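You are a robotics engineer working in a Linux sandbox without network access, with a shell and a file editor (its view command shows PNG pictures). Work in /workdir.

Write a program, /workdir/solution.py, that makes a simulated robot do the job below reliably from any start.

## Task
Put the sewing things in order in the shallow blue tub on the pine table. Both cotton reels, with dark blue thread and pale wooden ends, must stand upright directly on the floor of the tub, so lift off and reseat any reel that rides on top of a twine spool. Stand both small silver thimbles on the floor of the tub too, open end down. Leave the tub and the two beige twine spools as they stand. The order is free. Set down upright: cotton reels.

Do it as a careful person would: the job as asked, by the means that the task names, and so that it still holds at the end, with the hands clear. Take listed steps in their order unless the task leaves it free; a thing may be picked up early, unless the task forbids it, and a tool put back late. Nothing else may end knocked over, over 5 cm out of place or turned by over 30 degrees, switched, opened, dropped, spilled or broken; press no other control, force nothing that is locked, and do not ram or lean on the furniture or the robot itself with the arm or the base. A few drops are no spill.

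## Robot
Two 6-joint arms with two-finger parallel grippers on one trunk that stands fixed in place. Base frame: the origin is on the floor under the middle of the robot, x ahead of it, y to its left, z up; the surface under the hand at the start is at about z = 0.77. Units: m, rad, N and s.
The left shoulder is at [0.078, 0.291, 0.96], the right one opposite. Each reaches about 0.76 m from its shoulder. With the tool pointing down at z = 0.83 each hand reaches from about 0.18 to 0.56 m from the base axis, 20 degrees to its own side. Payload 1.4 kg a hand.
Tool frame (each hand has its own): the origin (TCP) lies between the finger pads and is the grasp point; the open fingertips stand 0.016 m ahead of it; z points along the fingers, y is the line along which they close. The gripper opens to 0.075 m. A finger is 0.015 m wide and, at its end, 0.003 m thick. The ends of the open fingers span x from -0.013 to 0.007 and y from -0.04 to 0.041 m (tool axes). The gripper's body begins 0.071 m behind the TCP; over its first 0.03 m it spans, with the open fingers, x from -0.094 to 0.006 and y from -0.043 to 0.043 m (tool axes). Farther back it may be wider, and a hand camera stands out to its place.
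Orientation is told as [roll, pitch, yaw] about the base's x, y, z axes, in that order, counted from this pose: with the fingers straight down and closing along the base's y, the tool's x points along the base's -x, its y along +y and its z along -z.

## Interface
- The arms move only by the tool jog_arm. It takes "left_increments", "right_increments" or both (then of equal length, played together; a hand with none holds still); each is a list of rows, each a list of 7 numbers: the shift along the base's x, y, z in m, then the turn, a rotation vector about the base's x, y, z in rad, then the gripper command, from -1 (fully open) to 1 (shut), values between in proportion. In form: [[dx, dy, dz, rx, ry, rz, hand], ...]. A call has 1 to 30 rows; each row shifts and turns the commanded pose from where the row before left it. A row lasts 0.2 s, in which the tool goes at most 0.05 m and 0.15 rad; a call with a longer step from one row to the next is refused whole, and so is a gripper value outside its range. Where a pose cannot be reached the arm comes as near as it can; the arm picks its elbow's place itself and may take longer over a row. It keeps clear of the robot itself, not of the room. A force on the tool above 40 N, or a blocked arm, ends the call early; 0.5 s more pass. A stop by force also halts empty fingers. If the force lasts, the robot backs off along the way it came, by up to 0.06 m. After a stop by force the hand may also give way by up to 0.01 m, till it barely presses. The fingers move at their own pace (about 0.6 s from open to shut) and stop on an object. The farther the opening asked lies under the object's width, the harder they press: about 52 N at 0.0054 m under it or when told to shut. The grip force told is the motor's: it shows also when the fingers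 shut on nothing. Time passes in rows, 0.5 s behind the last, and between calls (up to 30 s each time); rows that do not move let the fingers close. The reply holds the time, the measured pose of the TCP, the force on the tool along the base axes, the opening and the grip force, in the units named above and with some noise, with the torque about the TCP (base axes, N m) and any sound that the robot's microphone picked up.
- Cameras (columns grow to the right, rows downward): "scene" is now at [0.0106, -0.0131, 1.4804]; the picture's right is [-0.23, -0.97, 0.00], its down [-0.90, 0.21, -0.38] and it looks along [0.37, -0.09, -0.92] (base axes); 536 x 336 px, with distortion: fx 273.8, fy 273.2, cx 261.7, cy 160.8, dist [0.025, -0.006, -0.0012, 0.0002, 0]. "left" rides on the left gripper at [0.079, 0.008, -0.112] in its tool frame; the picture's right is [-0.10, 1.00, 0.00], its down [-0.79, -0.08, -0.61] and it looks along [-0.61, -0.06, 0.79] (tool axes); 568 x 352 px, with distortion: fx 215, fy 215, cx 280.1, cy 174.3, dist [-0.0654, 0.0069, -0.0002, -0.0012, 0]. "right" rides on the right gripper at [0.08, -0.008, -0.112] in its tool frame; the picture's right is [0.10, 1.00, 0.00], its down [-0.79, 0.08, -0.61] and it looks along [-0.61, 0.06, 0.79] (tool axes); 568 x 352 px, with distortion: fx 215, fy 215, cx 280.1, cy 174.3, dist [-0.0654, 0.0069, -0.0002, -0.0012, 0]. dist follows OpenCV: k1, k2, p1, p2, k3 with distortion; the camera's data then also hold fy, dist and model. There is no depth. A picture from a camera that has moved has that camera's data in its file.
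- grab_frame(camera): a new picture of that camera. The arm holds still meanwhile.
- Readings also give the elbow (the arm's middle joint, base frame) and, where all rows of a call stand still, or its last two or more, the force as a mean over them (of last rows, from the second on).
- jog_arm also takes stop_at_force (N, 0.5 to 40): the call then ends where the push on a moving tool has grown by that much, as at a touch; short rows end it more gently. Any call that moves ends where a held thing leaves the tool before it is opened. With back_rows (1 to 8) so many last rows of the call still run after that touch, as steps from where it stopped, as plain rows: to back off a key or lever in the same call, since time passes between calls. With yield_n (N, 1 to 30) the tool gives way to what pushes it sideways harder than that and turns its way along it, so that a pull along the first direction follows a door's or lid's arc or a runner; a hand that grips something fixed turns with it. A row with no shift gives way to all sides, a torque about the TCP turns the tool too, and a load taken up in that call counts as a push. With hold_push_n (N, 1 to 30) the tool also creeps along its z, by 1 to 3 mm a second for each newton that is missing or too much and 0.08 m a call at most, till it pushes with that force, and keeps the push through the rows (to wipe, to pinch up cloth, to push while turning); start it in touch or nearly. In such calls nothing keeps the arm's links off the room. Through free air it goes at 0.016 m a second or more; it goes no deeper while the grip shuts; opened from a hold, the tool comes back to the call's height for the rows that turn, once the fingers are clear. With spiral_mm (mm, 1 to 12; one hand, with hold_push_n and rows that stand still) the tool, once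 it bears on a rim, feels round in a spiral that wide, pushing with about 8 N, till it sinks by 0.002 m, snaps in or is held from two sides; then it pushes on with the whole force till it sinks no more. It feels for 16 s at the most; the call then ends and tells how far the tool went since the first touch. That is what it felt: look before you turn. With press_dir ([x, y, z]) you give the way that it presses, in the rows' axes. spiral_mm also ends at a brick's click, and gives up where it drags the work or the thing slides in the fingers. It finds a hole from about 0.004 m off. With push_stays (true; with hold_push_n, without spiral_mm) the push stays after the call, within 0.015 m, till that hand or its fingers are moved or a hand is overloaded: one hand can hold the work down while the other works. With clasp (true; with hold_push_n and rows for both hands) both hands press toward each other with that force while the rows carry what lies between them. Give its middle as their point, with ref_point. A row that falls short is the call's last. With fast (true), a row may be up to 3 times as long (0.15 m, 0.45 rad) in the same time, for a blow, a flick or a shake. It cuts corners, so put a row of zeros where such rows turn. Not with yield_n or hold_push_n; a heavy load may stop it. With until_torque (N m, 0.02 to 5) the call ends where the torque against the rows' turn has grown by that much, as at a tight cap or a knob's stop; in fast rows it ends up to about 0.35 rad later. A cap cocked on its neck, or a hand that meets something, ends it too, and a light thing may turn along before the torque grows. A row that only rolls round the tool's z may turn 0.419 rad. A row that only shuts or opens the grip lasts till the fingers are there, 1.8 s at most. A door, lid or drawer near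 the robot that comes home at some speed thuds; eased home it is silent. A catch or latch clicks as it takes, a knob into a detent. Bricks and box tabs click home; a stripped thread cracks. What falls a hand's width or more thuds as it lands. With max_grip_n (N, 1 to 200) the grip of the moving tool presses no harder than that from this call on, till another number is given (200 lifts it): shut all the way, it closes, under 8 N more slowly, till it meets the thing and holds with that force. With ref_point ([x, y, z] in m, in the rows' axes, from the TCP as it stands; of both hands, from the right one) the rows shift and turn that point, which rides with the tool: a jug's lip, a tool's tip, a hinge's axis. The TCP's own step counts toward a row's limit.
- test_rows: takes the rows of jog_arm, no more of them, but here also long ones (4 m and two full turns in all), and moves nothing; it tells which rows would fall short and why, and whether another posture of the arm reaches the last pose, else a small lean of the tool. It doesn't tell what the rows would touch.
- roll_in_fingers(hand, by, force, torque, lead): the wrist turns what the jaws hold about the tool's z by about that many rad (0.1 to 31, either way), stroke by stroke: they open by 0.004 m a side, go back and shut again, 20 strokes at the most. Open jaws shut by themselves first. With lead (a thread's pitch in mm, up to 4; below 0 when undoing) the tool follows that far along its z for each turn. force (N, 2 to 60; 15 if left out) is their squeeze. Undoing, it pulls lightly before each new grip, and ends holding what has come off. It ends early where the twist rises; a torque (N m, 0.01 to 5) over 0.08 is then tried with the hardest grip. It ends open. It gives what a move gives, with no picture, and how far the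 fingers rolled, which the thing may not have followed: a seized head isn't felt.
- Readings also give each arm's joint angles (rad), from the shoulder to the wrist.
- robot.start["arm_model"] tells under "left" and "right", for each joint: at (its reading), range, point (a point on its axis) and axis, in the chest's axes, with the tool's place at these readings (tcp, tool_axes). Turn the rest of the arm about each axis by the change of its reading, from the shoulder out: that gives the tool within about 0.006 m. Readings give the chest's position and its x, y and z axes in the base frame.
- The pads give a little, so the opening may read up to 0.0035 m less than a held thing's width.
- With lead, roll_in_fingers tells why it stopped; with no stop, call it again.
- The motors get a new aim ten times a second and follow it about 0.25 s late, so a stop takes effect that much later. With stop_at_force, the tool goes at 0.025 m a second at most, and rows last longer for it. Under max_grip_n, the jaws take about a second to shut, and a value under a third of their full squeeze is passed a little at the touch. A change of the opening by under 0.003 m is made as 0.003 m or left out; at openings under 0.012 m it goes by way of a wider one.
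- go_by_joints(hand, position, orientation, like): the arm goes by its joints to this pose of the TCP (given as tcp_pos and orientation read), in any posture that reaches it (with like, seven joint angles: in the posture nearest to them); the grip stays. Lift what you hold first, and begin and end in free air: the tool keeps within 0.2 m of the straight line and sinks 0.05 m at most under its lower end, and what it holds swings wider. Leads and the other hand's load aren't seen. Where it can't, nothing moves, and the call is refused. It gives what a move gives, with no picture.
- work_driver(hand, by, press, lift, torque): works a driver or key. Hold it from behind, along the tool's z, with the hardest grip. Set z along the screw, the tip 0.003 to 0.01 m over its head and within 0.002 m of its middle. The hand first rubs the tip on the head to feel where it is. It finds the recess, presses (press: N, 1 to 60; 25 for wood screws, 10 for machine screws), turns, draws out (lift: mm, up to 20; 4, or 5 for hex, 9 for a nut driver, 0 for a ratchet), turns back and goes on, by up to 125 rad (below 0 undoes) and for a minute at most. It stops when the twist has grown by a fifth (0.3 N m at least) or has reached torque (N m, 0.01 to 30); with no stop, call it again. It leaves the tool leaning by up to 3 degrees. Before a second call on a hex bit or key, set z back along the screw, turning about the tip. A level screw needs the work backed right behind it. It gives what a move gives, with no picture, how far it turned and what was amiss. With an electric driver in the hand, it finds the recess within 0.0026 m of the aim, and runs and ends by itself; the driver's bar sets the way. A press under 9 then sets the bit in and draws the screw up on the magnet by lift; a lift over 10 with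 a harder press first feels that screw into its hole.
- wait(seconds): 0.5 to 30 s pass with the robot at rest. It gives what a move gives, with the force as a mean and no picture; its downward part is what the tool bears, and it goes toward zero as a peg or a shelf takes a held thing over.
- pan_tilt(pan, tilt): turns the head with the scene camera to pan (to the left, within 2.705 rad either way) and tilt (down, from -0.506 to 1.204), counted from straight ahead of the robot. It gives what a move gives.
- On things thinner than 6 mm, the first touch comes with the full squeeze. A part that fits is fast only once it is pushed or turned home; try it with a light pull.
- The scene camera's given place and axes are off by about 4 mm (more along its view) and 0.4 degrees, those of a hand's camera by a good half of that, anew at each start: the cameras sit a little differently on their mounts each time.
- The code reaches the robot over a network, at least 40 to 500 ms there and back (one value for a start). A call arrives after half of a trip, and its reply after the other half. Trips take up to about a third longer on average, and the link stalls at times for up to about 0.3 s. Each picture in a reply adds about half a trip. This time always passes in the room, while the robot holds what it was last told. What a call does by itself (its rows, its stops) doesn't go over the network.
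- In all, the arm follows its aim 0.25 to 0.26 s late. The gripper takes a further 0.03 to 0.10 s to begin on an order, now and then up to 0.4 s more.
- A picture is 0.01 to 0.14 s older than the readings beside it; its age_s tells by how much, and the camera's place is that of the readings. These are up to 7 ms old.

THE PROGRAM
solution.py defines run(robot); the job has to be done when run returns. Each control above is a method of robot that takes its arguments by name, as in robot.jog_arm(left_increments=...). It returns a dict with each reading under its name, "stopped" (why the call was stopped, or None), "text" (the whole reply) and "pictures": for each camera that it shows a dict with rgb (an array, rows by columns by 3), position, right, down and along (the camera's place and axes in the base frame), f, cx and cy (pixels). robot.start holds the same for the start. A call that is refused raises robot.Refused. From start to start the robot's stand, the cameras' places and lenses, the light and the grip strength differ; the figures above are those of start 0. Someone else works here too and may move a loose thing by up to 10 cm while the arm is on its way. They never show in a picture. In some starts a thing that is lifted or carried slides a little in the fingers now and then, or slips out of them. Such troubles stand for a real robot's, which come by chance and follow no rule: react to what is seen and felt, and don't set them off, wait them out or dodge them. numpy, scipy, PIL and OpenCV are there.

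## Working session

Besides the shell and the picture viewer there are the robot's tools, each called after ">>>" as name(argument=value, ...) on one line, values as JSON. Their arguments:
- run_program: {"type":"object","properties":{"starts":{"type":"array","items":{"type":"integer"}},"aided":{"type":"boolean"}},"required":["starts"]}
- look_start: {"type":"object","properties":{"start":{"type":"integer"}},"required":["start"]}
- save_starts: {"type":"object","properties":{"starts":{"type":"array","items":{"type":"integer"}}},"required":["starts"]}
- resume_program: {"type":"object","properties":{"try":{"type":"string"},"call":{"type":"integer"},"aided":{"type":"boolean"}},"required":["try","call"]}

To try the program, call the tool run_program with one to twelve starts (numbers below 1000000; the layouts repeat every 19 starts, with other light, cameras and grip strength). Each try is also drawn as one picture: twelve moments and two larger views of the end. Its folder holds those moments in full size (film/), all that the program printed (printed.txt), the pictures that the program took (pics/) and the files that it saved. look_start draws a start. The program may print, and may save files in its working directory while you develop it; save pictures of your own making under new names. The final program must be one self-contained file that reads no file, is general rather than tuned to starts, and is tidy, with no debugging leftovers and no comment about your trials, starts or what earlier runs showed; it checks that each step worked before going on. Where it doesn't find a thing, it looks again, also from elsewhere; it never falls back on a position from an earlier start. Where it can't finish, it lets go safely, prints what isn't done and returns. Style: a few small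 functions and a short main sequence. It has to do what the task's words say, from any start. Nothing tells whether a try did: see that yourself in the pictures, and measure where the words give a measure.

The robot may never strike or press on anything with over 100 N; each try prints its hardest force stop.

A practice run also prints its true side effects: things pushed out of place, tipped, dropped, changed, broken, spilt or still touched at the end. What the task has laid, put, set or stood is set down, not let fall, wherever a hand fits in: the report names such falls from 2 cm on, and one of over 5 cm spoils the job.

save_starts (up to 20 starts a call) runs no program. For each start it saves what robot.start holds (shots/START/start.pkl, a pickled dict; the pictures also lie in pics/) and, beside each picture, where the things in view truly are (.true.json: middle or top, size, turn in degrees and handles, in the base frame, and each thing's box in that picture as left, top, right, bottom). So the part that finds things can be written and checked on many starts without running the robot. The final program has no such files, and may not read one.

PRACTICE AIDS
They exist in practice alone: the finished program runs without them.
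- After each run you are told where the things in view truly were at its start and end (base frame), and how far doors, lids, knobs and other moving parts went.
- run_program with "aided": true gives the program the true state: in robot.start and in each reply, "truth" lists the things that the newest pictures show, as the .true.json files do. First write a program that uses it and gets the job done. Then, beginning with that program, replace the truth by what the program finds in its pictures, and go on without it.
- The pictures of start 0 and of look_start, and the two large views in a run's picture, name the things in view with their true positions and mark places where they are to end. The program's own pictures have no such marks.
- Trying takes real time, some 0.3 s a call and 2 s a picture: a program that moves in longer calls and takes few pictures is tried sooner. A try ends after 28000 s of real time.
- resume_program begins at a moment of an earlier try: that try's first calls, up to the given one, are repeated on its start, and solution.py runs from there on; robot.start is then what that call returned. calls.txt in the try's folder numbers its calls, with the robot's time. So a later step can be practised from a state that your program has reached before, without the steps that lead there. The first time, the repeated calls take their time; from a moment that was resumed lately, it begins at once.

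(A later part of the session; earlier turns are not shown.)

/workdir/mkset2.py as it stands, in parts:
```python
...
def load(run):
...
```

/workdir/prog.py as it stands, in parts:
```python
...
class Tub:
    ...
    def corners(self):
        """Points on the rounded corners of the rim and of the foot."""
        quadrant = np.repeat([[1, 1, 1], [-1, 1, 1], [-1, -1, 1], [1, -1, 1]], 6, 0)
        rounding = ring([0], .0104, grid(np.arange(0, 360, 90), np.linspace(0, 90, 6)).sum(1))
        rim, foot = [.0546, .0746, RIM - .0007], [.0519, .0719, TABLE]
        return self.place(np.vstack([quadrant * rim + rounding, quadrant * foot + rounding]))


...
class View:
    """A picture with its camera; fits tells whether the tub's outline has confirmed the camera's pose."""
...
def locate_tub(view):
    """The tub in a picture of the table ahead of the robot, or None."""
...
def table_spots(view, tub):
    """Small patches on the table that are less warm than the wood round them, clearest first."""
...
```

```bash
        ahead, above = (wrist * out).sum(-1) - .02 - .074 * np.cos(pitch), wrist[..., 2] + .074 * np.sin(pitch)
        rise, bend = np.arctan2(above, ahead), 2 * np.arccos(np.minimum(np.hypot(ahead, above) / .516, 1))
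        return rise + bend / 2, bend, pitch + rise - bend / 2 - .24, roll

    def reaches(self, pos, rot, spare=0):
        """Whether the poses lie well within the joints' ranges; a nearly straight arm lurches."""
        _, bend, pitch, roll = self.joints(pos, rot)
        return (bend > .65 + spare) & (bend < 2.6) & (pitch < 1.42 - spare / 3) & (abs(roll) < 1.9)

    def jog(self, path, rest=1, **options):
        """Command a series of poses, then some rows of rest."""
        grip, rows = 1 - 2 * self.opening / OPEN, []
        for pos, rot in path:
            shift, twist = pos - self.aim[0], Rotation.from_matrix(rot @ self.aim[1].T).as_rotvec()
            parts = int(max(length(shift) / .048, length(twist) / .145)) + 1
            rows += [[*(shift / parts).tolist(), *(twist / parts).tolist(), grip]] * parts
            self.aim = pos, rot
        rows += [[0] * 6 + [grip]] * rest
        for i in range(0, len(rows), 30):
            reply = self.robot.jog_arm(**{self.side + "_increments": rows[i:i + 30]}, **options)
            self.read(reply)
            if reply["stopped"] or "out of reach" in reply["text"]:
                self.aim = self.reading
                raise Setback(f"the {self.side} arm stopped short")

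    def glide(self, goal, lead, lag, step):
        """Ease from the measured pose to the goal, with the command ahead by the shift lead and the turn lag."""
        pos, rot = self.reading
        shift, twist = goal[0] - pos, Rotation.from_matrix(goal[1] @ rot.T).as_rotvec()
        count = int(max(1, length(shift) / step, length(twist) / .085) + 1)
        shares = (1 - np.cos(np.linspace(0, np.pi, count + 1)[1:])) / 2
        self.parked = False
        self.jog([(pos + s * shift + lead, lag @ turn(s * twist) @ rot) for s in shares])

    def go(self, pos, rot, step=.028):
        """Move with an allowance for the shoulder's friction, which opposes its way of turning."""
        rising = self.joints(pos, rot)[0] > self.joints(self.pos, self.rot)[0]
        self.glide(self.as_read(pos, rot), UP * (.008 if rising else -.004), np.eye(3), step)

    def steer(self, pos, rot):
        """Go on slowly, keeping the lead that the command has now; ease off if the hand is held back."""
        self.glide(self.as_read(pos, rot), self.aim[0] - self.reading[0], self.aim[1] @ self.reading[1].T, .005)
        if length(self.aim[0] - self.reading[0]) > .02:
            self.jog([self.reading])
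            raise Setback(f"something is in the way of the {self.side} hand")

    def settle(self, pos, rot):
        """Make up for what friction has held back; tell whether the hand is there."""
        for tolerance in (.0035, .006):
            if length(self.pos - pos) > tolerance:
                self.steer(pos, rot)
        return length(self.pos - pos) < .007

    def set_opening(self, opening):
        self.opening = opening
        self.jog([], rest=3, max_grip_n=SQUEEZE)

    def rise(self):
        if self.pos[2] < TRAVEL - .012:
            self.go(np.r_[self.pos[:2], TRAVEL], self.rot, step=.012)

    def travel(self, pos, rot, opening=OPEN):
        """Take the empty hand to a pose, with the other arm out of the way."""
        self.other.park()
        self.rise()
        self.opening = opening
        self.go(pos, rot)

    def park(self):
        if not self.parked:
            self.rise()
            self.opening = OPEN
            self.glide((np.array([.28, .36 * self.sign, .975]), DOWN), 0, np.eye(3), .028)
            self.parked = True

    def picture(self, tub):
        """A view from the hand as it is read, with the camera's mount corrected and the fingers blanked."""
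        view = View(self.robot.grab_frame(camera=self.side)["pictures"][self.side], tub)
        pos, rot = self.reading
        if self.gap > .07:
            self.mounts.append(mount_error(view, pos, rot, self.gap))
        view.eye = view.eye + rot @ np.median(self.mounts or [np.zeros(3)], 0)
        for side in (1, -1):
            sections = pos + finger_points(self.gap, side) @ rot.T
            for pair in zip(sections, sections[1:]):
                view.hide(np.vstack(pair))
        return view

    def look(self, tub, correct=True):
        """A view from the hand's true pose, which is first corrected by the tub that the view shows."""
        view, corners = self.picture(tub), tub.corners()
        pos, offset, axes = self.reading[0], view.eye - self.reading[0], view.axes

        def camera(error):
            return pos + error[:3] + turn(error[3:]) @ offset, turn(error[3:]) @ axes

        view.eye, view.axes = camera(self.error)
        if correct:
            edge, sigma = tub_edge(view, tub.mid, .11), np.repeat([.003, .01] if self.calibrated else [.008, .08], 3)
            error = fit_outline(view, edge, lambda e: (corners - camera(e)[0]) @ camera(e)[1], self.error, sigma)
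            if error is not None and (abs(error - self.error) < 6 * sigma).all():
                self.error, view.fits = error, True
                view.eye, view.axes = camera(error)
        return view

    def look_round(self, point, tub, distance, swings):
        """Views of a point from several sides, each as steep as the arm can hold the camera."""
        ahead, views = LENS + distance * np.array([-.33, 0, .94]), []
        for heading in np.clip(self.bearing(point) + np.radians(swings), self.headings.min(), self.headings.max()):
            for rot in attitude(heading, np.radians(np.arange(15, 41, 5))):
                pos = np.maximum(np.r_[point[:2], TABLE + .015] - rot @ ahead, [-1, -1, TRAVEL])
                if self.reaches(pos, rot, .3 * (not self.calibrated)) and clearance(pos, rot, HOUSING, tub, []) > 0:
                    self.travel(pos, rot)
                    views.append(self.look(tub))
                    break
        fitting = [view for view in views if view.fits]
        return fitting if len(fitting) > 1 else views


# ---------------------------------------------------------------- planning
# A load is a held thing in the tool frame. Merits are in metres of room.

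def clearance(pos, rot, shape, tub, things):
    """Least room of a shape, in each pose, from the wall that its first point faces, the table, trunk and things."""
    points = pos[..., None, :] + shape @ np.swapaxes(rot, -1, -2)
    outside = tub.outside(points)
    gaps = [beyond(outside * np.sign(outside[..., :1]) - .0015, points[..., 2] - RIM),
            points[..., 2] - TABLE + .01, points[..., 0] - .16]
    for thing in things:
        offset = points - thing.centre
        along = offset @ thing.axis
        across = np.sqrt(np.maximum((offset ** 2).sum(-1) - along ** 2, 0))
        gaps.append(beyond(abs(along) - thing.kind.half, across - thing.kind.radius))
    return np.min(gaps, 0).min(-1)


def usable(arm, pos, rot):
    return arm.reaches(pos, rot) & arm.reaches(pos * [1, 1, 0] + UP * TRAVEL, rot)


def grip_point(thing, rot):
    """The TCP for pinching a thing with the fingertips a little below its centre."""
    height = thing.centre[2] - .4 * rest_height(thing.kind, thing.axis)
    tips = -(rot @ np.array([[.007, -.005], [0, 0], [.015, .015]]))[..., 2, :].min(-1)
    return (thing.centre - rot @ PINCH) * [1, 1, 0] + np.multiply.outer(height + tips, UP)


def release_point(load, spot, rot):
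    return spot + np.multiply.outer(rest_height(load.kind, rot @ load.axis), UP) - rot @ load.centre


def held(thing, pos, rot):
    """The thing in the frame of the tool that has centred and squared it between its fingers."""
    axis = thing.axis @ rot
    square = [0, 1, 0] if abs(axis[1]) > .7 else [1, 0, 1]
    return thing._replace(centre=(thing.centre - pos) @ rot * [1, 0, 1], axis=unit(axis * square))


def width(load):
    return 2 * extent(load.kind, load.axis[1])


def resting_spots(arm, tub, into_tub):
    """Spots in the tub and on the table with their merits: tidy rows in the tub are best."""
    slots = grid(np.linspace(-.042, .042, 7), np.linspace(-.0625, .0625, 11), [FLOOR])
    untidy = length(slots[:, None] - grid([-.028, .028], [-.05, 0, .05], [FLOOR])).min(1)
    table = grid(np.arange(.28, .45, .04), np.arange(-.28, .29, .04), [TABLE])
    table = table[tub.outside(table) > (.05 if into_tub else .12)]
    stretch = abs(length((table - arm.shoulder)[:, :2]) - .3)
    return np.vstack([tub.place(slots), table]), np.r_[.03 - .15 * untidy - (not into_tub), -.03 * stretch]


def awkwardness(arm, load, pos, rot, upright):
    """Of releasing a load so. A lying thing is easiest to raise with its top toward the robot and room behind it."""
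    if upright:
        return .002 * abs(np.arctan2(-rot[:, 0, 1], rot[:, 1, 1]) - .6 * arm.bearing(pos))
    back = -(rot @ load.axis)[:, 0]
    return .02 * (1 - (back if load.kind.taper else abs(back))) + .02 * (pos[:, 0] < .34)


def best_goal(arm, load, origin, tub, others, into_tub=True):
    """Where and how to set a load down: upright in the tub, else upright or lying on the table; None if nowhere."""
    spots, worth = resting_spots(arm, tub, into_tub)
    worth -= .025 * length(spots - origin) + .03 * abs(load.axis[1])
    rise = (attitude(0, LEANS) @ load.axis)[:, 2]
    tilt = np.arccos(np.clip(rise if load.kind.taper else abs(rise), -1, 1))
    upright, off_flat = tilt < .45, abs(tilt - np.pi / 2)
    poise = np.where(upright, .05 - .03 * tilt, np.where(off_flat < .45, -.03 * off_flat, -1))
    shape, best = np.vstack([hand_points(width(load) + .012), outline(load)]), None
    for k in np.argsort(-poise):
        bonus, bar = poise[k] + worth - (~upright[k] & (spots[:, 2] > TABLE)), best.merit if best else -.5
        i, j = grid(np.flatnonzero(bonus > bar), np.arange(len(arm.headings))).T
        rot = attitude(arm.headings, LEANS[k])[j]
        pos = release_point(load, spots[i], rot)
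        ok = usable(arm, pos, rot)
        if ok.any():
            i, pos, rot = i[ok], pos[ok], rot[ok]
            room = clearance(pos, rot, shape, tub, others)
            merit = bonus[i] + np.minimum(room - .012, 0) - (room < .002) - awkwardness(arm, load, pos, rot, upright[k])
            if merit.max() > bar:
                best = Goal(merit.max(), spots[i[merit.argmax()]], rot[merit.argmax()])
    return best


def approaches(arm, thing):
    """Groups of headings, each with a lean. A lying thing is taken by its sides or by its ends."""
    if abs(thing.axis[2]) > .5:
        return [(arm.headings, lean) for lean in LEANS if lean >= 0 or not standing(thing)]
    headings = np.arctan2(thing.axis[1], thing.axis[0]) + np.pi / 2 * np.arange(-3, 4)
    headings = headings[abs(headings - arm.headings.mean()) < np.pi / 2]
    return [(heading, lean) for heading in headings[:, None] for lean in LEANS]


def grips(arm, thing, tub, others, whim):
    """Ways for an arm to take a thing, rated by the room and the view both here and where it is to go."""
    beside = [t for t in others if length((t.centre - thing.centre)[:2]) > .015]
    sight = np.linspace(PINCH, LENS, 13)[:6]
    for headings, lean in approaches(arm, thing):
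        rot = attitude(headings, lean)
        pos = grip_point(thing, rot)
        gap = width(held(thing, pos[0], rot[0])) + .004
        room, view = (clearance(pos, rot, shape, tub, beside) for shape in (hand_points(gap), sight))
        merit = np.minimum(room - .016, 0) + .5 * np.minimum(view - .004, 0) - .006 * abs(lean - .26)
        merit -= .002 * abs(headings - .6 * arm.bearing(pos)) + .04 * length(thing.centre - arm.shoulder)
        merit += whim(len(headings)) - ((room < .003) | ~usable(arm, pos, rot))
        k = merit.argmax()
        goal = merit[k] > -.5 and best_goal(arm, held(thing, pos[k], rot[k]), pos[k], tub, others)
        if goal:
            yield Grip(merit[k] + goal.merit, arm, thing, rot[k], gap + min(room[k], .016))


def best_grip(arms, thing, tub, others, whim):
    ways = [grip for arm in arms if arm.calibrated for grip in grips(arm, thing, tub, others, whim)]
    return max(ways, key=lambda grip: grip.merit, default=None)


def obstacles(things, but):
    """What the hand must avoid; a raised reel stands on a spool."""
    hidden = [t.centre * [1, 1, 0] + UP * (FLOOR + SPOOL.half) for t in things if t.centre[2] > SPOOL_TOP]
    return [t for t in things if t is not but] + [Thing(SPOOL, centre, UP, 0) for centre in hidden]


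# ---------------------------------------------------------------- the steps

def overview(robot, arms):
    """The tub and the spots on the table, from the head camera."""
    for arm in arms:
        arm.park()
    for pan, tilt in ((0, 1.05), (.25, .95), (-.25, 1.15)):
        robot.pan_tilt(pan=pan, tilt=tilt)
        view = View(robot.grab_frame(camera="scene")["pictures"]["scene"])
        tub = locate_tub(view)
        if tub:
            return tub, table_spots(view, tub)
    raise Setback("the tub is not in sight")


def inspect_tub(arms, tub):
    """The things in and next to the tub, seen by both hands."""
    views = []
    for arm in arms:
        fitting = [view for view in arm.look_round(tub.mid, tub, .28, (-25, 25)) if view.fits]
        views += fitting
        if not fitting:
            arm.error = np.zeros(6)
    if len(views) < 2:
        raise Setback("the hand cameras do not show the tub")
    return find(views, tub, tub.mid, .11)


def inspect_table(arms, tub, spot, reach):
    """The things on the table within reach of a spot, seen by the nearer hand."""
    arm = min(arms, key=lambda a: (not a.calibrated, length(spot - a.shoulder)))
    views = arm.look_round(spot, tub, .23, (-35, 0, 35))
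    return [t for t in find(views, tub, spot, reach) if tub.outside(t.centre) > 0] if len(views) > 1 else []


def survey(robot, arms, thorough):
    """The tub and the two likeliest things of each kind; if thorough, the table is searched for missing ones."""
    tub, spots = overview(robot, arms)
    seen = inspect_tub(arms, tub)
    things = [t for t in seen if tub.outside(t.centre) < 0]
    for spot in sorted(spots + [t.centre for t in seen if tub.outside(t.centre) > 0], key=lambda s: s[1]):
        if all(length((spot - t.centre)[:2]) > .02 for t in things):
            things = distinct(things + inspect_table(arms, tub, spot, .035))
    for spot in grid([.32, .44, .56], [-.24, -.12, 0, .12, .24], [TABLE]):
        if thorough and sum(t.kind is not SPOOL for t in things) < 4:
            things = distinct(things + inspect_table(arms, tub, spot, .065))
    return tub, [thing for kind in (REEL, THIMBLE, SPOOL) for thing in [t for t in things if t.kind is kind][:2]]


def home_in(grip, tub):
    """Lower the open fingers round a thing, following it in the pictures; return it as last seen."""
    arm, thing, rot = grip.arm, grip.thing, grip.rot
    point = grip_point(thing, rot)
    arm.travel(np.r_[point[:2], max(TRAVEL, point[2] + .05)], rot, grip.opening)
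    arm.go(point + UP * .04, rot, step=.01)
    for stage, heights in enumerate(([.024], [.011, 0], [])):
        view = arm.look(tub, correct=stage == 0)
        seen = follow(view, thing)
        if seen.score > .5 * grip.thing.score:
            thing = seen
        elif heights and not tub.hides(thing.centre - UP * .005, view.eye):
            raise Setback(f"the {thing.kind.name} is not seen where it was")
        for height in heights:
            arm.steer(grip_point(thing, rot) + UP * height, rot)
    if not arm.settle(grip_point(thing, rot), rot):
        raise Setback(f"the fingers did not get round the {thing.kind.name}")
    return thing


def pick_up(grip, tub):
    """Pinch a thing and return it as a load."""
    arm, thing = grip.arm, home_in(grip, tub)
    arm.set_opening(0)
    load = held(thing, arm.pos, arm.rot)
    if not .65 < arm.gap / width(load) < 1.2:
        arm.set_opening(grip.opening)
        raise Setback(f"the fingers missed the {thing.kind.name}")
    return load


def check_hold(arm, load):
    if arm.gap < load.kind.radius:
        raise Setback(f"the {load.kind.name} slipped out")


def underside(arm, load):
    return outline(arm.in_room(load))[:, 2].min()


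def carry(arm, load, goal, others):
    """Lift the load just clear of the rim and the other things and bring it over the goal."""
    height = .011 + max([SPOOL_TOP] + [t.centre[2] + t.kind.half for t in others])
    height += .008 * (abs(arm.rot[2] - goal.rot[2]).max() > .3)     # a load that is tilted on the way dips
    arm.go(arm.pos + UP * (height - underside(arm, load)), arm.rot, step=.01)
    if height - underside(arm, load) > .003:
        arm.steer(arm.pos + UP * (height - underside(arm, load)), arm.rot)
    check_hold(arm, load)
    arm.go(release_point(load, np.r_[goal.spot[:2], height], goal.rot), goal.rot, step=.016)


def watch(arm, load, goal, tub):
    """Check on the load and the tub; return the load as it is held now, and the view."""
    view = arm.look(tub)
    check_hold(arm, load)
    if goal.spot[2] > TABLE and not view.fits:
        raise Setback("the tub is not seen where it was")
    return as_held(arm, load, view), view


def lower(arm, load, goal, tub, others):
    """Bring the load down onto the goal, if that is still free."""
    def above(height):
        return release_point(load, goal.spot + UP * height, goal.rot)

    arm.go(above(.036), goal.rot, step=.006)
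    load, view = watch(arm, load, goal, tub)
    if goal.spot[2] > TABLE and not floor_is_bare(view, goal.spot, arm.in_room(load), others):
        raise Setback("the chosen spot is not free")
    arm.steer(above(.022), goal.rot)
    load, _ = watch(arm, load, goal, tub)
    with suppress(Setback):     # the load may meet the ground a little early
        arm.steer(above(.009), goal.rot)
        arm.steer(above(.0005), goal.rot)
        arm.settle(np.r_[arm.pos[:2], above(.0005)[2]], goal.rot)
    if arm.pos[2] > above(.014)[2]:
        raise Setback(f"the {load.kind.name} did not get down")


def set_down(arm, load, tub, others):
    """Put the load in the tub, else on the table, else down where it is; then let go."""
    for into_tub in (True, True, True, False, False):
        goal = best_goal(arm, load, arm.pos, tub, others, into_tub)
        try:
            if goal:
                carry(arm, load, goal, others)
                lower(arm, load, goal, tub, others)
                break
        except Setback as setback:
            check_hold(arm, load)
            print("Choosing another spot:", setback)
            others = others + [Thing(REEL, goal.spot + UP * REEL.half, UP, 0)]
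    else:
        with suppress(Setback):
            for _ in np.arange(TABLE, underside(arm, load), .008):
                arm.steer(arm.pos - UP * .008, arm.rot)
    arm.set_opening(width(load) + .011)


def move_one(arms, tub, things, whim):
    """Move the highest thing that is out of place and that a hand can take; tell whether there was one."""
    loose = [t for t in things if t.kind is not SPOOL and not in_place(t, tub)]
    for thing in sorted(loose, key=lambda t: (-round(t.centre[2], 2), tub.outside(t.centre))):
        others = obstacles(things, thing)
        grip = best_grip(arms, thing, tub, others, whim)
        if grip:
            set_down(grip.arm, pick_up(grip, tub), tub, others)
            return True
    return False


def left_to_do(tub, things):
    missing = [(kind, 2 - sum(t.kind is kind and in_place(t, tub) for t in things)) for kind in (REEL, THIMBLE)]
    return [f"{count} {kind.name}(s) not seen upright on the tub's floor" for kind, count in missing if count]


def run(robot):
    arms = left, right = Arm(robot, "left"), Arm(robot, "right")
    left.other, right.other = right, left
    chance, setbacks, stuck = np.random.default_rng(0), 0, 0
    undone = ["the tub and the things were not found"]

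    def whim(count):
        """Noise on the grips' merits, so that a grip that has failed is not repeated for ever."""
        return chance.normal(0, .0004 * setbacks, count)

    for rounds_left in range(ROUNDS, -1, -1):
        try:
            tub, things = survey(robot, arms, thorough=stuck > 1)
            undone = left_to_do(tub, things)
            if not undone or not rounds_left or stuck > 2:
                break
            stuck = 0 if move_one(arms, tub, things, whim) else stuck + 1
        except Setback as setback:
            print("Trying again:", setback)
            setbacks += 1
    for arm in arms:
        with suppress(Setback):
            arm.park()
    print("Not done: " + "; ".join(undone) if undone else "Done.")
E
awk 'length>120{print FILENAME": "FNR": "length}' prog.py; wc -l prog.py; python3 -m pyflakes prog.py 2>/dev/null
sed -i 's/finger_sections/finger_points/g' t3[6-9].py showfit.py ev.py
sed -i "s/arms=\[Arm(R,'left'),Arm(R,'right')\]/arms=[Arm(R,'left'),Arm(R,'right')]\nfor a in arms: a.error[0]=1e-9/" t29.py
sed -i "s/r\['spot'\] is not None/r is not None/" story.py t35.py t36.py
python3 t29.py; sed -e 's/from prog import/from prog_v3 import/; s/import prog as P/import prog_v3 as P/' t29.py > /tmp/t29_old.py; PYTHONPATH=/workdir python3 /tmp/t29_old.py
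```

```text
936 prog.py
[0.45, 0.04]
   cotton reel [-0.032 -0.052] left h-25 l14 open 0.020 -> [-0.028  0.     0.774] h-15 l14 up 1.00 0.057 1.9s
   cotton reel [-0.08 -0.16] right h14 l30 open 0.020 -> [0.028 0.    0.774] h5 l30 up 1.00 0.056 1.8s
   thimble [-0.06  0.16] left h-15 l14 open 0.020 -> [-0.028  0.05   0.774] h5 l14 up 1.00 0.061 1.3s
   thimble [0.04 0.16] left h-5 l14 open 0.020 -> [0.028 0.05  0.774] h5 l14 up 1.00 0.057 1.0s
[0.4, -0.01]
   cotton reel [-0.032 -0.052] right h25 l5 open 0.020 -> [-0.028  0.     0.774] h35 l5 up 1.00 0.060 1.9s
   cotton reel [-0.08 -0.16] right h15 l14 open 0.020 -> [0.028 0.    0.774] h5 l14 up 1.00 0.060 1.6s
   thimble [-0.06  0.16] left h-15 l14 open 0.020 -> [-0.028  0.05   0.774] h5 l14 up 1.00 0.061 1.5s
   thimble [0.04 0.16] left h-15 l14 open 0.020 -> [0.028 0.05  0.774] h5 l14 up 1.00 0.058 1.4s
[0.5, -0.01]
   cotton reel [-0.032 -0.052] right h14 l19 open 0.020 -> [-0.028  0.     0.774] h-5 l20 up 1.00 0.056 1.2s
   cotton reel [-0.08 -0.16] right h14 l30 open 0.020 -> [0.028 0.    0.774] h5 l30 up 1.00 0.055 1.2s
   thimble [-0.06  0.16] left h-15 l14 open 0.020 -> [-0.028  0.05   0.774] h5 l14 up 1.00 0.058 1.0s
   thimble [0.04 0.16] left h-15 l24 open 0.020 -> [0.028 0.05  0.774] h5 l25 up 1.00 0.054 0.6s
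   cotton reel [ 0.004 -0.023] left h54 l-30 open 0.008 -> [0.028 0.    0.774] h-25 l35 up 0.91 0.026 1.1s
   cotton reel [ 0.021 -0.023] right h-50 l35 open 0.014 -> [-0.04 -0.15  0.77] h85 l19 up 0.00 -0.066 0.5sTraceback (most recent call last):
  File "/tmp/t29_old.py", line 3, in <module>
    from prog_v3 import *
  File "/workdir/prog_v3.py", line 10, in <module>
    import cv2
ModuleNotFoundError: No module named 'cv2'
```

```bash
cd /workdir && cp /tmp/t29_old.py t29_old.py && python3 t29_old.py | head -12; python3 ev2.py 'runs/009_*' 'runs/01[01]_*' | head -12; cat > t40.py <<'E'
"""old and new code agree on the head pictures"""
import pickle,glob,numpy as np,prog as N,prog_v3 as O
worst=0;n=0
for run in sorted(glob.glob('runs/01[89]_*')):
    for name,kw,r in pickle.load(open(run+'/log.pkl','rb')):
        if name=='grab_frame' and kw['camera']=='scene':
            p=r['pictures']['scene']; a,b=N.locate_tub(N.View(p)),O.locate_tub(O.View(p)); worst=max(worst,abs(a.corners()-b.corners()).max()); n+=1
            assert len(N.table_spots(N.View(p),a))==len(O.table_spots(O.View(p),b)); break
print(n,worst)
E
python3 t40.py; cat prog.py wrap.py > solution.py
```

```text
[0.45, 0.04]
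   cotton reel [-0.032 -0.052] left h-25 l14 open 0.020 -> [-0.028  0.     0.774] h-15 l14 up 1.00 0.057 1.7s
   cotton reel [-0.08 -0.16] right h14 l30 open 0.020 -> [0.028 0.    0.774] h5 l30 up 1.00 0.056 1.7s
   thimble [-0.06  0.16] left h-15 l14 open 0.020 -> [-0.028  0.05   0.774] h5 l14 up 1.00 0.061 1.2s
   thimble [0.04 0.16] left h-5 l14 open 0.020 -> [0.028 0.05  0.774] h5 l14 up 1.00 0.057 1.0s
[0.4, -0.01]
   cotton reel [-0.032 -0.052] right h25 l5 open 0.020 -> [-0.028  0.     0.774] h35 l5 up 1.00 0.060 1.8s
   cotton reel [-0.08 -0.16] right h15 l14 open 0.020 -> [0.028 0.    0.774] h5 l14 up 1.00 0.060 1.6s
   thimble [-0.06  0.16] left h-15 l14 open 0.020 -> [-0.028  0.05   0.774] h5 l14 up 1.00 0.061 1.5s
   thimble [0.04 0.16] left h-15 l14 open 0.020 -> [0.028 0.05  0.774] h5 l14 up 1.00 0.058 1.4s
[0.5, -0.01]
   cotton reel [-0.032 -0.052] right h14 l19 open 0.020 -> [-0.028  0.     0.774] h-5 l20 up 1.00 0.056 1.3s
reel-lie         n  3 [0.2  0.21 0.28 0.28] [('009_start5', 4), ('009_start0', 4)]
reel-lie-T       n  2 [0.2  0.2  0.21 0.22] [('009_start7', 4), ('009_start5', 4)]
reel-up          n 22 [0.14 0.18 0.26 0.3 ] [('009_start7', 3), ('009_start0', 4)]
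reel-up-T        n 60 [0.18 0.25 0.3  0.4 ] [('010_start10', 6), ('011_start15', 1)]
spool-up-T       n 66 [0.17 0.24 0.31 0.4 ] [('011_start22', 9), ('011_start22', 9)]
thimble-lie      n  1 [0.21 0.21 0.21 0.21] [('009_start0', 4)]
thimble-lie-T    n  3 [0.16 0.17 0.18 0.21] [('009_start7', 4), ('009_start0', 4)]
thimble-up       n 43 [0.24 0.26 0.28 0.32] [('011_start18', 1), ('010_start13', 1)]
thimble-up-T     n 36 [0.18 0.21 0.25 0.33] [('011_start21', 5), ('011_start18', 8)]
F thimble-lie-T 0.116 011_start25 1 True [-57. -65. 782.] [6, 8, 11, 13]
F spool-up-T 0.101 009_start7 2 True [-25. -46. 792.] [7, 12, 14]
F spool-up-T 0.097 009_start5 2 True [-23. -45. 792.] [7, 12, 14]
14 1.3992160208253779e-09
```

>>> run_program(starts=[104,110,118,121,122,123,125,126,127,128,129,130], aided=true)

```text
start 104: the program ran to its end; ended at 422 s after 223 calls; force stops 0; side effects: none; picture: runs/020_start104/film.png
truly, at the start (base frame, m): cotton reel middle [0.368, -0.062, 0.826], turned 90.0 degrees; tablet tub top [0.4, -0.01, 0.774], turned 90.0 degrees; cotton reel middle [0.32, -0.17, 0.786], turned 90.0 degrees; thimble middle [0.34, 0.15, 0.781], turned 90.0 degrees; thimble middle [0.44, 0.15, 0.781], turned 90.0 degrees; twine spool middle [0.368, -0.062, 0.792], turned 90.0 degrees; twine spool middle [0.432, -0.062, 0.792], turned 90.0 degrees; tablet tub middle [0.4, -0.01, 0.785], turned 90.0 degrees
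truly, at the end (base frame, m): cotton reel middle [0.371, 0.004, 0.79], turned 90.0 degrees; tablet tub top [0.4, -0.01, 0.774], turned 90.0 degrees; cotton reel middle [0.429, -0.01, 0.79], turned 80.0 degrees; thimble middle [0.429, 0.039, 0.785], turned 110.0 degrees; thimble middle [0.371, 0.043, 0.785], turned 18.0 degrees; twine spool middle [0.368, -0.062, 0.792], turned 90.0 degrees; twine spool middle [0.432, -0.062, 0.792], turned 90.0 degrees; tablet tub middle [0.4, -0.01, 0.785], turned 90.0 degrees
Trying again: the thimble is not seen where it was
Done.

start 110: the program ran to its end; ended at 341 s after 198 calls; force stops 0; side effects: none; picture: runs/020_start110/film.png
truly, at the start (base frame, m): cotton reel middle [0.418, -0.062, 0.826], turned 90.0 degrees; tablet tub top [0.45, -0.01, 0.774], turned 90.0 degrees; cotton reel middle [0.37, -0.17, 0.786], turned 90.0 degrees; thimble middle [0.39, 0.15, 0.781], turned 90.0 degrees; thimble middle [0.49, 0.15, 0.781], turned 90.0 degrees; tablet tub middle [0.45, -0.01, 0.785], turned 90.0 degrees; twine spool middle [0.418, -0.062, 0.792], turned 90.0 degrees; twine spool middle [0.482, -0.062, 0.792], turned 90.0 degrees
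truly, at the end (base frame, m): cotton reel middle [0.42, -0.01, 0.79], turned 71.0 degrees; tablet tub top [0.45, -0.01, 0.774], turned 90.0 degrees; cotton reel middle [0.464, -0.01, 0.79], turned 89.0 degrees; thimble middle [0.422, 0.041, 0.785], turned 110.0 degrees; thimble middle [0.479, 0.04, 0.785], turned 110.0 degrees; twine spool middle [0.418, -0.062, 0.792], turned 90.0 degrees; twine spool middle [0.482, -0.062, 0.792], turned 90.0 degrees; tablet tub middle [0.45, -0.01, 0.785], turned 90.0 degrees
Done.

start 118: the program ran to its end; ended at 400 s after 197 calls; force stops 0; side effects: none; picture: runs/020_start118/film.png
truly, at the start (base frame, m): cotton reel middle [0.418, -0.012, 0.826], turned 90.0 degrees; tablet tub top [0.45, 0.04, 0.774], turned 90.0 degrees; cotton reel middle [0.37, -0.12, 0.786], turned 90.0 degrees; thimble middle [0.39, 0.2, 0.781], turned 90.0 degrees; thimble middle [0.49, 0.2, 0.781], turned 90.0 degrees; tablet tub middle [0.45, 0.04, 0.785], turned 90.0 degrees; twine spool middle [0.418, -0.012, 0.792], turned 90.0 degrees; twine spool middle [0.482, -0.012, 0.792], turned 90.0 degrees
truly, at the end (base frame, m): cotton reel middle [0.422, 0.042, 0.79], turned 111.0 degrees; tablet tub top [0.45, 0.04, 0.774], turned 90.0 degrees; cotton reel middle [0.48, 0.042, 0.79], turned 80.0 degrees; thimble middle [0.423, 0.09, 0.785], turned 100.0 degrees; thimble middle [0.479, 0.09, 0.785], turned 100.0 degrees; tablet tub middle [0.45, 0.04, 0.785], turned 90.0 degrees; twine spool middle [0.418, -0.012, 0.792], turned 90.0 degrees; twine spool middle [0.482, -0.012, 0.792], turned 90.0 degrees
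Done.

start 121: the program ran to its end; ended at 401 s after 199 calls; force stops 0; side effects: none; picture: runs/020_start121/film.png
truly, at the start (base frame, m): cotton reel middle [0.418, -0.062, 0.826], turned 90.0 degrees; tablet tub top [0.45, -0.01, 0.774], turned 90.0 degrees; cotton reel middle [0.37, -0.17, 0.786], turned 90.0 degrees; thimble middle [0.39, 0.15, 0.781], turned 90.0 degrees; thimble middle [0.49, 0.15, 0.781], turned 90.0 degrees; twine spool middle [0.418, -0.062, 0.792], turned 90.0 degrees; tablet tub middle [0.45, -0.01, 0.785], turned 90.0 degrees; twine spool middle [0.482, -0.062, 0.792], turned 90.0 degrees
truly, at the end (base frame, m): cotton reel middle [0.422, -0.011, 0.79], turned 59.0 degrees; tablet tub top [0.45, -0.01, 0.774], turned 90.0 degrees; cotton reel middle [0.466, -0.006, 0.79], turned 90.0 degrees; thimble middle [0.427, 0.038, 0.785], turned 110.0 degrees; thimble middle [0.479, 0.04, 0.785], turned 100.0 degrees; twine spool middle [0.418, -0.062, 0.792], turned 90.0 degrees; twine spool middle [0.482, -0.062, 0.792], turned 90.0 degrees; tablet tub middle [0.45, -0.01, 0.785], turned 90.0 degrees
Done.

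start 122: the program ran to its end; ended at 414 s after 235 calls; force stops 0; side effects: none; picture: runs/020_start122/film.png
truly, at the start (base frame, m): cotton reel middle [0.418, -0.012, 0.826], turned 90.0 degrees; tablet tub top [0.45, 0.04, 0.774], turned 90.0 degrees; cotton reel middle [0.37, -0.12, 0.786], turned 90.0 degrees; thimble middle [0.39, 0.2, 0.781], turned 90.0 degrees; thimble middle [0.49, 0.2, 0.781], turned 90.0 degrees; twine spool middle [0.418, -0.012, 0.792], turned 90.0 degrees; twine spool middle [0.482, -0.012, 0.792], turned 90.0 degrees; tablet tub middle [0.45, 0.04, 0.785], turned 90.0 degrees
truly, at the end (base frame, m): cotton reel middle [0.422, 0.043, 0.79], turned 110.0 degrees; tablet tub top [0.45, 0.04, 0.774], turned 90.0 degrees; cotton reel middle [0.479, 0.053, 0.79], turned 84.0 degrees; thimble middle [0.477, 0.089, 0.785], turned 10.0 degrees; thimble middle [0.424, 0.09, 0.785], turned 110.0 degrees; tablet tub middle [0.45, 0.04, 0.785], turned 90.0 degrees; twine spool middle [0.418, -0.012, 0.792], turned 90.0 degrees; twine spool middle [0.482, -0.012, 0.792], turned 90.0 degrees
Trying again: the cotton reel is not seen where it was
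Done.

start 123: the program ran to its end; ended at 340 s after 194 calls; force stops 0; side effects: none; picture: runs/020_start123/film.png
truly, at the start (base frame, m): cotton reel middle [0.368, -0.062, 0.826], turned 90.0 degrees; tablet tub top [0.4, -0.01, 0.774], turned 90.0 degrees; cotton reel middle [0.32, -0.17, 0.786], turned 90.0 degrees; thimble middle [0.34, 0.15, 0.781], turned 90.0 degrees; thimble middle [0.44, 0.15, 0.781], turned 90.0 degrees; tablet tub middle [0.4, -0.01, 0.785], turned 90.0 degrees; twine spool middle [0.368, -0.062, 0.792], turned 90.0 degrees; twine spool middle [0.432, -0.062, 0.792], turned 90.0 degrees
truly, at the end (base frame, m): cotton reel middle [0.373, -0.009, 0.79], turned 100.0 degrees; tablet tub top [0.4, -0.01, 0.774], turned 90.0 degrees; cotton reel middle [0.428, -0.009, 0.79], turned 80.0 degrees; thimble middle [0.372, 0.039, 0.785], turned 110.0 degrees; thimble middle [0.429, 0.039, 0.785], turned 110.0 degrees; twine spool middle [0.368, -0.062, 0.792], turned 90.0 degrees; twine spool middle [0.432, -0.062, 0.792], turned 90.0 degrees; tablet tub middle [0.4, -0.01, 0.785], turned 90.0 degrees
Done.

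start 125: the program ran to its end; ended at 361 s after 199 calls; force stops 0; side effects: none; picture: runs/020_start125/film.png
truly, at the start (base frame, m): cotton reel middle [0.418, -0.062, 0.826], turned 90.0 degrees; tablet tub top [0.45, -0.01, 0.774], turned 90.0 degrees; cotton reel middle [0.37, -0.17, 0.786], turned 90.0 degrees; thimble middle [0.39, 0.15, 0.781], turned 90.0 degrees; thimble middle [0.49, 0.15, 0.781], turned 90.0 degrees; twine spool middle [0.418, -0.062, 0.792], turned 90.0 degrees; twine spool middle [0.482, -0.062, 0.792], turned 90.0 degrees; tablet tub middle [0.45, -0.01, 0.785], turned 90.0 degrees
truly, at the end (base frame, m): cotton reel middle [0.423, -0.009, 0.79], turned 60.0 degrees; tablet tub top [0.45, -0.01, 0.774], turned 90.0 degrees; cotton reel middle [0.476, -0.007, 0.79], turned 83.0 degrees; thimble middle [0.425, 0.041, 0.785], turned 110.0 degrees; thimble middle [0.482, 0.04, 0.785], turned 110.0 degrees; twine spool middle [0.418, -0.062, 0.792], turned 90.0 degrees; twine spool middle [0.482, -0.062, 0.792], turned 90.0 degrees; tablet tub middle [0.45, -0.01, 0.785], turned 90.0 degrees
Done.

start 126: the program ran to its end; ended at 346 s after 198 calls; force stops 0; side effects: none; picture: runs/020_start126/film.png
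truly, at the start (base frame, m): cotton reel middle [0.418, -0.012, 0.826], turned 90.0 degrees; tablet tub top [0.45, 0.04, 0.774], turned 90.0 degrees; cotton reel middle [0.37, -0.12, 0.786], turned 90.0 degrees; thimble middle [0.39, 0.2, 0.781], turned 90.0 degrees; thimble middle [0.49, 0.2, 0.781], turned 90.0 degrees; twine spool middle [0.418, -0.012, 0.792], turned 90.0 degrees; twine spool middle [0.482, -0.012, 0.792], turned 90.0 degrees; tablet tub middle [0.45, 0.04, 0.785], turned 90.0 degrees
truly, at the end (base frame, m): cotton reel middle [0.424, 0.043, 0.79], turned 110.0 degrees; tablet tub top [0.45, 0.04, 0.774], turned 90.0 degrees; cotton reel middle [0.485, 0.04, 0.79], turned 80.0 degrees; thimble middle [0.424, 0.089, 0.785], turned 100.0 degrees; thimble middle [0.481, 0.089, 0.785], turned 100.0 degrees; tablet tub middle [0.45, 0.04, 0.785], turned 90.0 degrees; twine spool middle [0.418, -0.012, 0.792], turned 90.0 degrees; twine spool middle [0.482, -0.012, 0.792], turned 90.0 degrees
Done.

start 127: the program ran to its end; ended at 374 s after 221 calls; force stops 0; side effects: none; picture: runs/020_start127/film.png
truly, at the start (base frame, m): cotton reel middle [0.368, -0.062, 0.826], turned 90.0 degrees; tablet tub top [0.4, -0.01, 0.774], turned 90.0 degrees; cotton reel middle [0.32, -0.17, 0.786], turned 90.0 degrees; thimble middle [0.34, 0.15, 0.781], turned 90.0 degrees; thimble middle [0.44, 0.15, 0.781], turned 90.0 degrees; tablet tub middle [0.4, -0.01, 0.785], turned 90.0 degrees; twine spool middle [0.368, -0.062, 0.792], turned 90.0 degrees; twine spool middle [0.432, -0.062, 0.792], turned 90.0 degrees
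truly, at the end (base frame, m): cotton reel middle [0.37, -0.011, 0.79], turned 59.0 degrees; tablet tub top [0.4, -0.01, 0.774], turned 90.0 degrees; cotton reel middle [0.415, 0.028, 0.79], turned 30.0 degrees; thimble middle [0.375, 0.039, 0.785], turned 110.0 degrees; thimble middle [0.43, -0.012, 0.785], turned 90.0 degrees; twine spool middle [0.368, -0.062, 0.792], turned 90.0 degrees; twine spool middle [0.432, -0.062, 0.792], turned 90.0 degrees; tablet tub middle [0.4, -0.01, 0.785], turned 90.0 degrees
Done.

start 128: the program ran to its end; ended at 502 s after 266 calls; force stops 0; side effects: none; picture: runs/020_start128/film.png
truly, at the start (base frame, m): cotton reel middle [0.468, -0.062, 0.826], turned 90.0 degrees; tablet tub top [0.5, -0.01, 0.774], turned 90.0 degrees; cotton reel middle [0.42, -0.17, 0.786], turned 90.0 degrees; thimble middle [0.44, 0.15, 0.781], turned 90.0 degrees; thimble middle [0.54, 0.15, 0.781], turned 90.0 degrees; twine spool middle [0.468, -0.062, 0.792], turned 90.0 degrees; twine spool middle [0.532, -0.062, 0.792], turned 90.0 degrees; tablet tub middle [0.5, -0.01, 0.785], turned 90.0 degrees
truly, at the end (base frame, m): cotton reel middle [0.474, -0.009, 0.79], turned 70.0 degrees; tablet tub top [0.5, -0.01, 0.774], turned 90.0 degrees; cotton reel middle [0.529, -0.01, 0.79], turned 56.0 degrees; thimble middle [0.53, 0.041, 0.785], turned 166.0 degrees; thimble middle [0.472, 0.041, 0.785], turned 110.0 degrees; twine spool middle [0.468, -0.062, 0.792], turned 90.0 degrees; twine spool middle [0.532, -0.062, 0.792], turned 90.0 degrees
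Trying again: the cotton reel is not seen where it was
Trying again: the left arm stopped short
Done.

start 129: the program ran to its end; ended at 353 s after 198 calls; force stops 0; side effects: none; picture: runs/020_start129/film.png
truly, at the start (base frame, m): cotton reel middle [0.418, -0.062, 0.826], turned 90.0 degrees; tablet tub top [0.45, -0.01, 0.774], turned 90.0 degrees; cotton reel middle [0.37, -0.17, 0.786], turned 90.0 degrees; thimble middle [0.39, 0.15, 0.781], turned 90.0 degrees; thimble middle [0.49, 0.15, 0.781], turned 90.0 degrees; tablet tub middle [0.45, -0.01, 0.785], turned 90.0 degrees; twine spool middle [0.418, -0.062, 0.792], turned 90.0 degrees; twine spool middle [0.482, -0.062, 0.792], turned 90.0 degrees
truly, at the end (base frame, m): cotton reel middle [0.423, -0.01, 0.79], turned 65.0 degrees; tablet tub top [0.45, -0.01, 0.774], turned 90.0 degrees; cotton reel middle [0.477, -0.01, 0.79], turned 84.0 degrees; thimble middle [0.425, 0.038, 0.785], turned 110.0 degrees; thimble middle [0.482, 0.038, 0.785], turned 110.0 degrees; twine spool middle [0.418, -0.062, 0.792], turned 90.0 degrees; twine spool middle [0.482, -0.062, 0.792], turned 90.0 degrees; tablet tub middle [0.45, -0.01, 0.785], turned 90.0 degrees
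Done.

start 130: the program ran to its end; ended at 338 s after 200 calls; force stops 0; side effects: none; picture: runs/020_start130/film.png
truly, at the start (base frame, m): cotton reel middle [0.468, -0.062, 0.826], turned 90.0 degrees; tablet tub top [0.5, -0.01, 0.774], turned 90.0 degrees; cotton reel middle [0.42, -0.17, 0.786], turned 90.0 degrees; thimble middle [0.44, 0.15, 0.781], turned 90.0 degrees; thimble middle [0.54, 0.15, 0.781], turned 90.0 degrees; twine spool middle [0.468, -0.062, 0.792], turned 90.0 degrees; tablet tub middle [0.5, -0.01, 0.785], turned 90.0 degrees; twine spool middle [0.532, -0.062, 0.792], turned 90.0 degrees
truly, at the end (base frame, m): cotton reel middle [0.473, -0.009, 0.79], turned 70.0 degrees; tablet tub top [0.5, -0.01, 0.774], turned 90.0 degrees; cotton reel middle [0.533, -0.008, 0.79], turned 80.0 degrees; thimble middle [0.528, 0.041, 0.785], turned 110.0 degrees; thimble middle [0.471, 0.041, 0.785], turned 110.0 degrees; twine spool middle [0.468, -0.062, 0.792], turned 90.0 degrees; twine spool middle [0.532, -0.062, 0.792], turned 90.0 degrees
Done.
```

```bash
cd /workdir && python3 stats.py 'runs/020*' | cut -c1-260; python3 - <<'E'
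import pickle
L=pickle.load(open('runs/020_start128/log.pkl','rb')); call=0
for n,kw,r in L:
    if n not in('note','start'): call+=1
    if n=='jog_arm' and (r['stopped'] or 'out of reach' in r['text']): print(call,r['text'][:900])
E
```

```text
020_start104 r6 422s re0.28 reT0.26 spT0.29 th0.20 thT0.15 ref0.92 nofit8/76 tilt3 xy3 z-1..1 nudge0 moved 0.00 F 66:re-lie0.11
020_start110 r5 341s re0.26 reT0.28 spT0.28 th0.27 thT0.24 ref0.94 nofit8/67 tilt2 xy1 z-1..5 nudge0 moved F 13:thT-lie0.19
020_start118 r5 400s re0.27 reT0.28 spT0.27 th0.29 thT0.19 ref0.90 nofit8/67 tilt1 xy3 z-1..1 nudge0 moved F
020_start121 r5 400s re0.25 reT0.26 spT0.28 th0.29 thT0.25 ref0.96 nofit8/67 tilt4 xy4 z-4..2 nudge0 moved F
020_start122 r6 413s re0.26 reT0.26 spT0.28 th0.25 thT0.16 ref0.91 nofit8/81 tilt3 xy2 z-2..1 nudge0 moved 0.00 F
020_start123 r5 340s re0.28 reT0.25 spT0.28 th0.25 thT0.23 ref0.90 nofit8/65 tilt3 xy1 z-1..1 nudge0 moved F
020_start125 r5 360s re0.27 reT0.29 spT0.28 th0.27 thT0.25 ref0.96 nofit8/67 tilt1 xy5 z-2..1 nudge0 moved F
020_start126 r5 346s re0.25 reT0.32 spT0.31 th0.29 thT0.21 ref0.86 nofit8/67 tilt3 xy5 z-5..1 nudge0 moved F
020_start127 r7 374s re0.20 reT0.27 spT0.27 th0.26 thT0.23 ref0.94 nofit8/75 tilt4 xy2 z-1..1 nudge0 moved F
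020_start128 r7 501s re0.24 reT0.33 spT0.28 th0.26 thT0.24 ref0.92 nofit10/91 tilt3 xy3 z-2..1 nudge0 moved 0.00 F (213, 'stopped in row 1 (left hand): the held t')
020_start129 r5 353s re0.26 reT0.26 spT0.24 th0.28 thT0.27 ref0.93 nofit8/67 tilt7 xy4 z-3..1 nudge0 moved F
020_start130 r5 338s re0.27 reT0.26 spT0.22 th0.24 thT0.19 ref0.74 nofit8/67 tilt1 xy3 z-5..2 nudge0 moved F
213 time_s: 397.2
left_tcp_pos: [0.4286, 0.1558, 0.7886]
left_orientation: [0.039, -0.436, -0.419]
left_wrist_force: [-0.7, 0.3, 0.0]
left_mean force: [1.08, -1.01, -0.17]
left_ft_torque: [0.01, -0.07, 0.05]
left_finger_gap: 0.0
left_finger_force: 39.3
left_joint angles: [0.387, 0.496, 0.0, 2.04, 0.168, 1.595, -0.03]
left_elbow: [0.195, 0.245, 1.192]
right_tcp_pos: [0.2837, -0.3601, 0.9725]
right_orientation: [0.001, 0.0, 0.0]
right_wrist_force: [1.4, -0.5, 0.2]
right_mean force: [1.65, 0.19, 0.02]
right_ft_torque: [0.02, 0.0, 0.0]
right_finger_gap: 0.075
right_finger_force: 0.1
right_joint angles: [-0.222, 0.009, 0.0, 1.847, 1.286, 1.569, -0.222]
right_elbow: [0.0821, -0.3048, 1.2242]
left joints allow a turn about the tool's z of: [2.094, -2.094]
chest position: [0.0001, -0.0, 0.9598]
chest axes: [[1.0, 0.0, 0.0], [0.0, 1.0, 0.0], [0.0, 0.0, 1.0]]
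head pan, tilt: [0.0, 1.049]
stopped in ro
```

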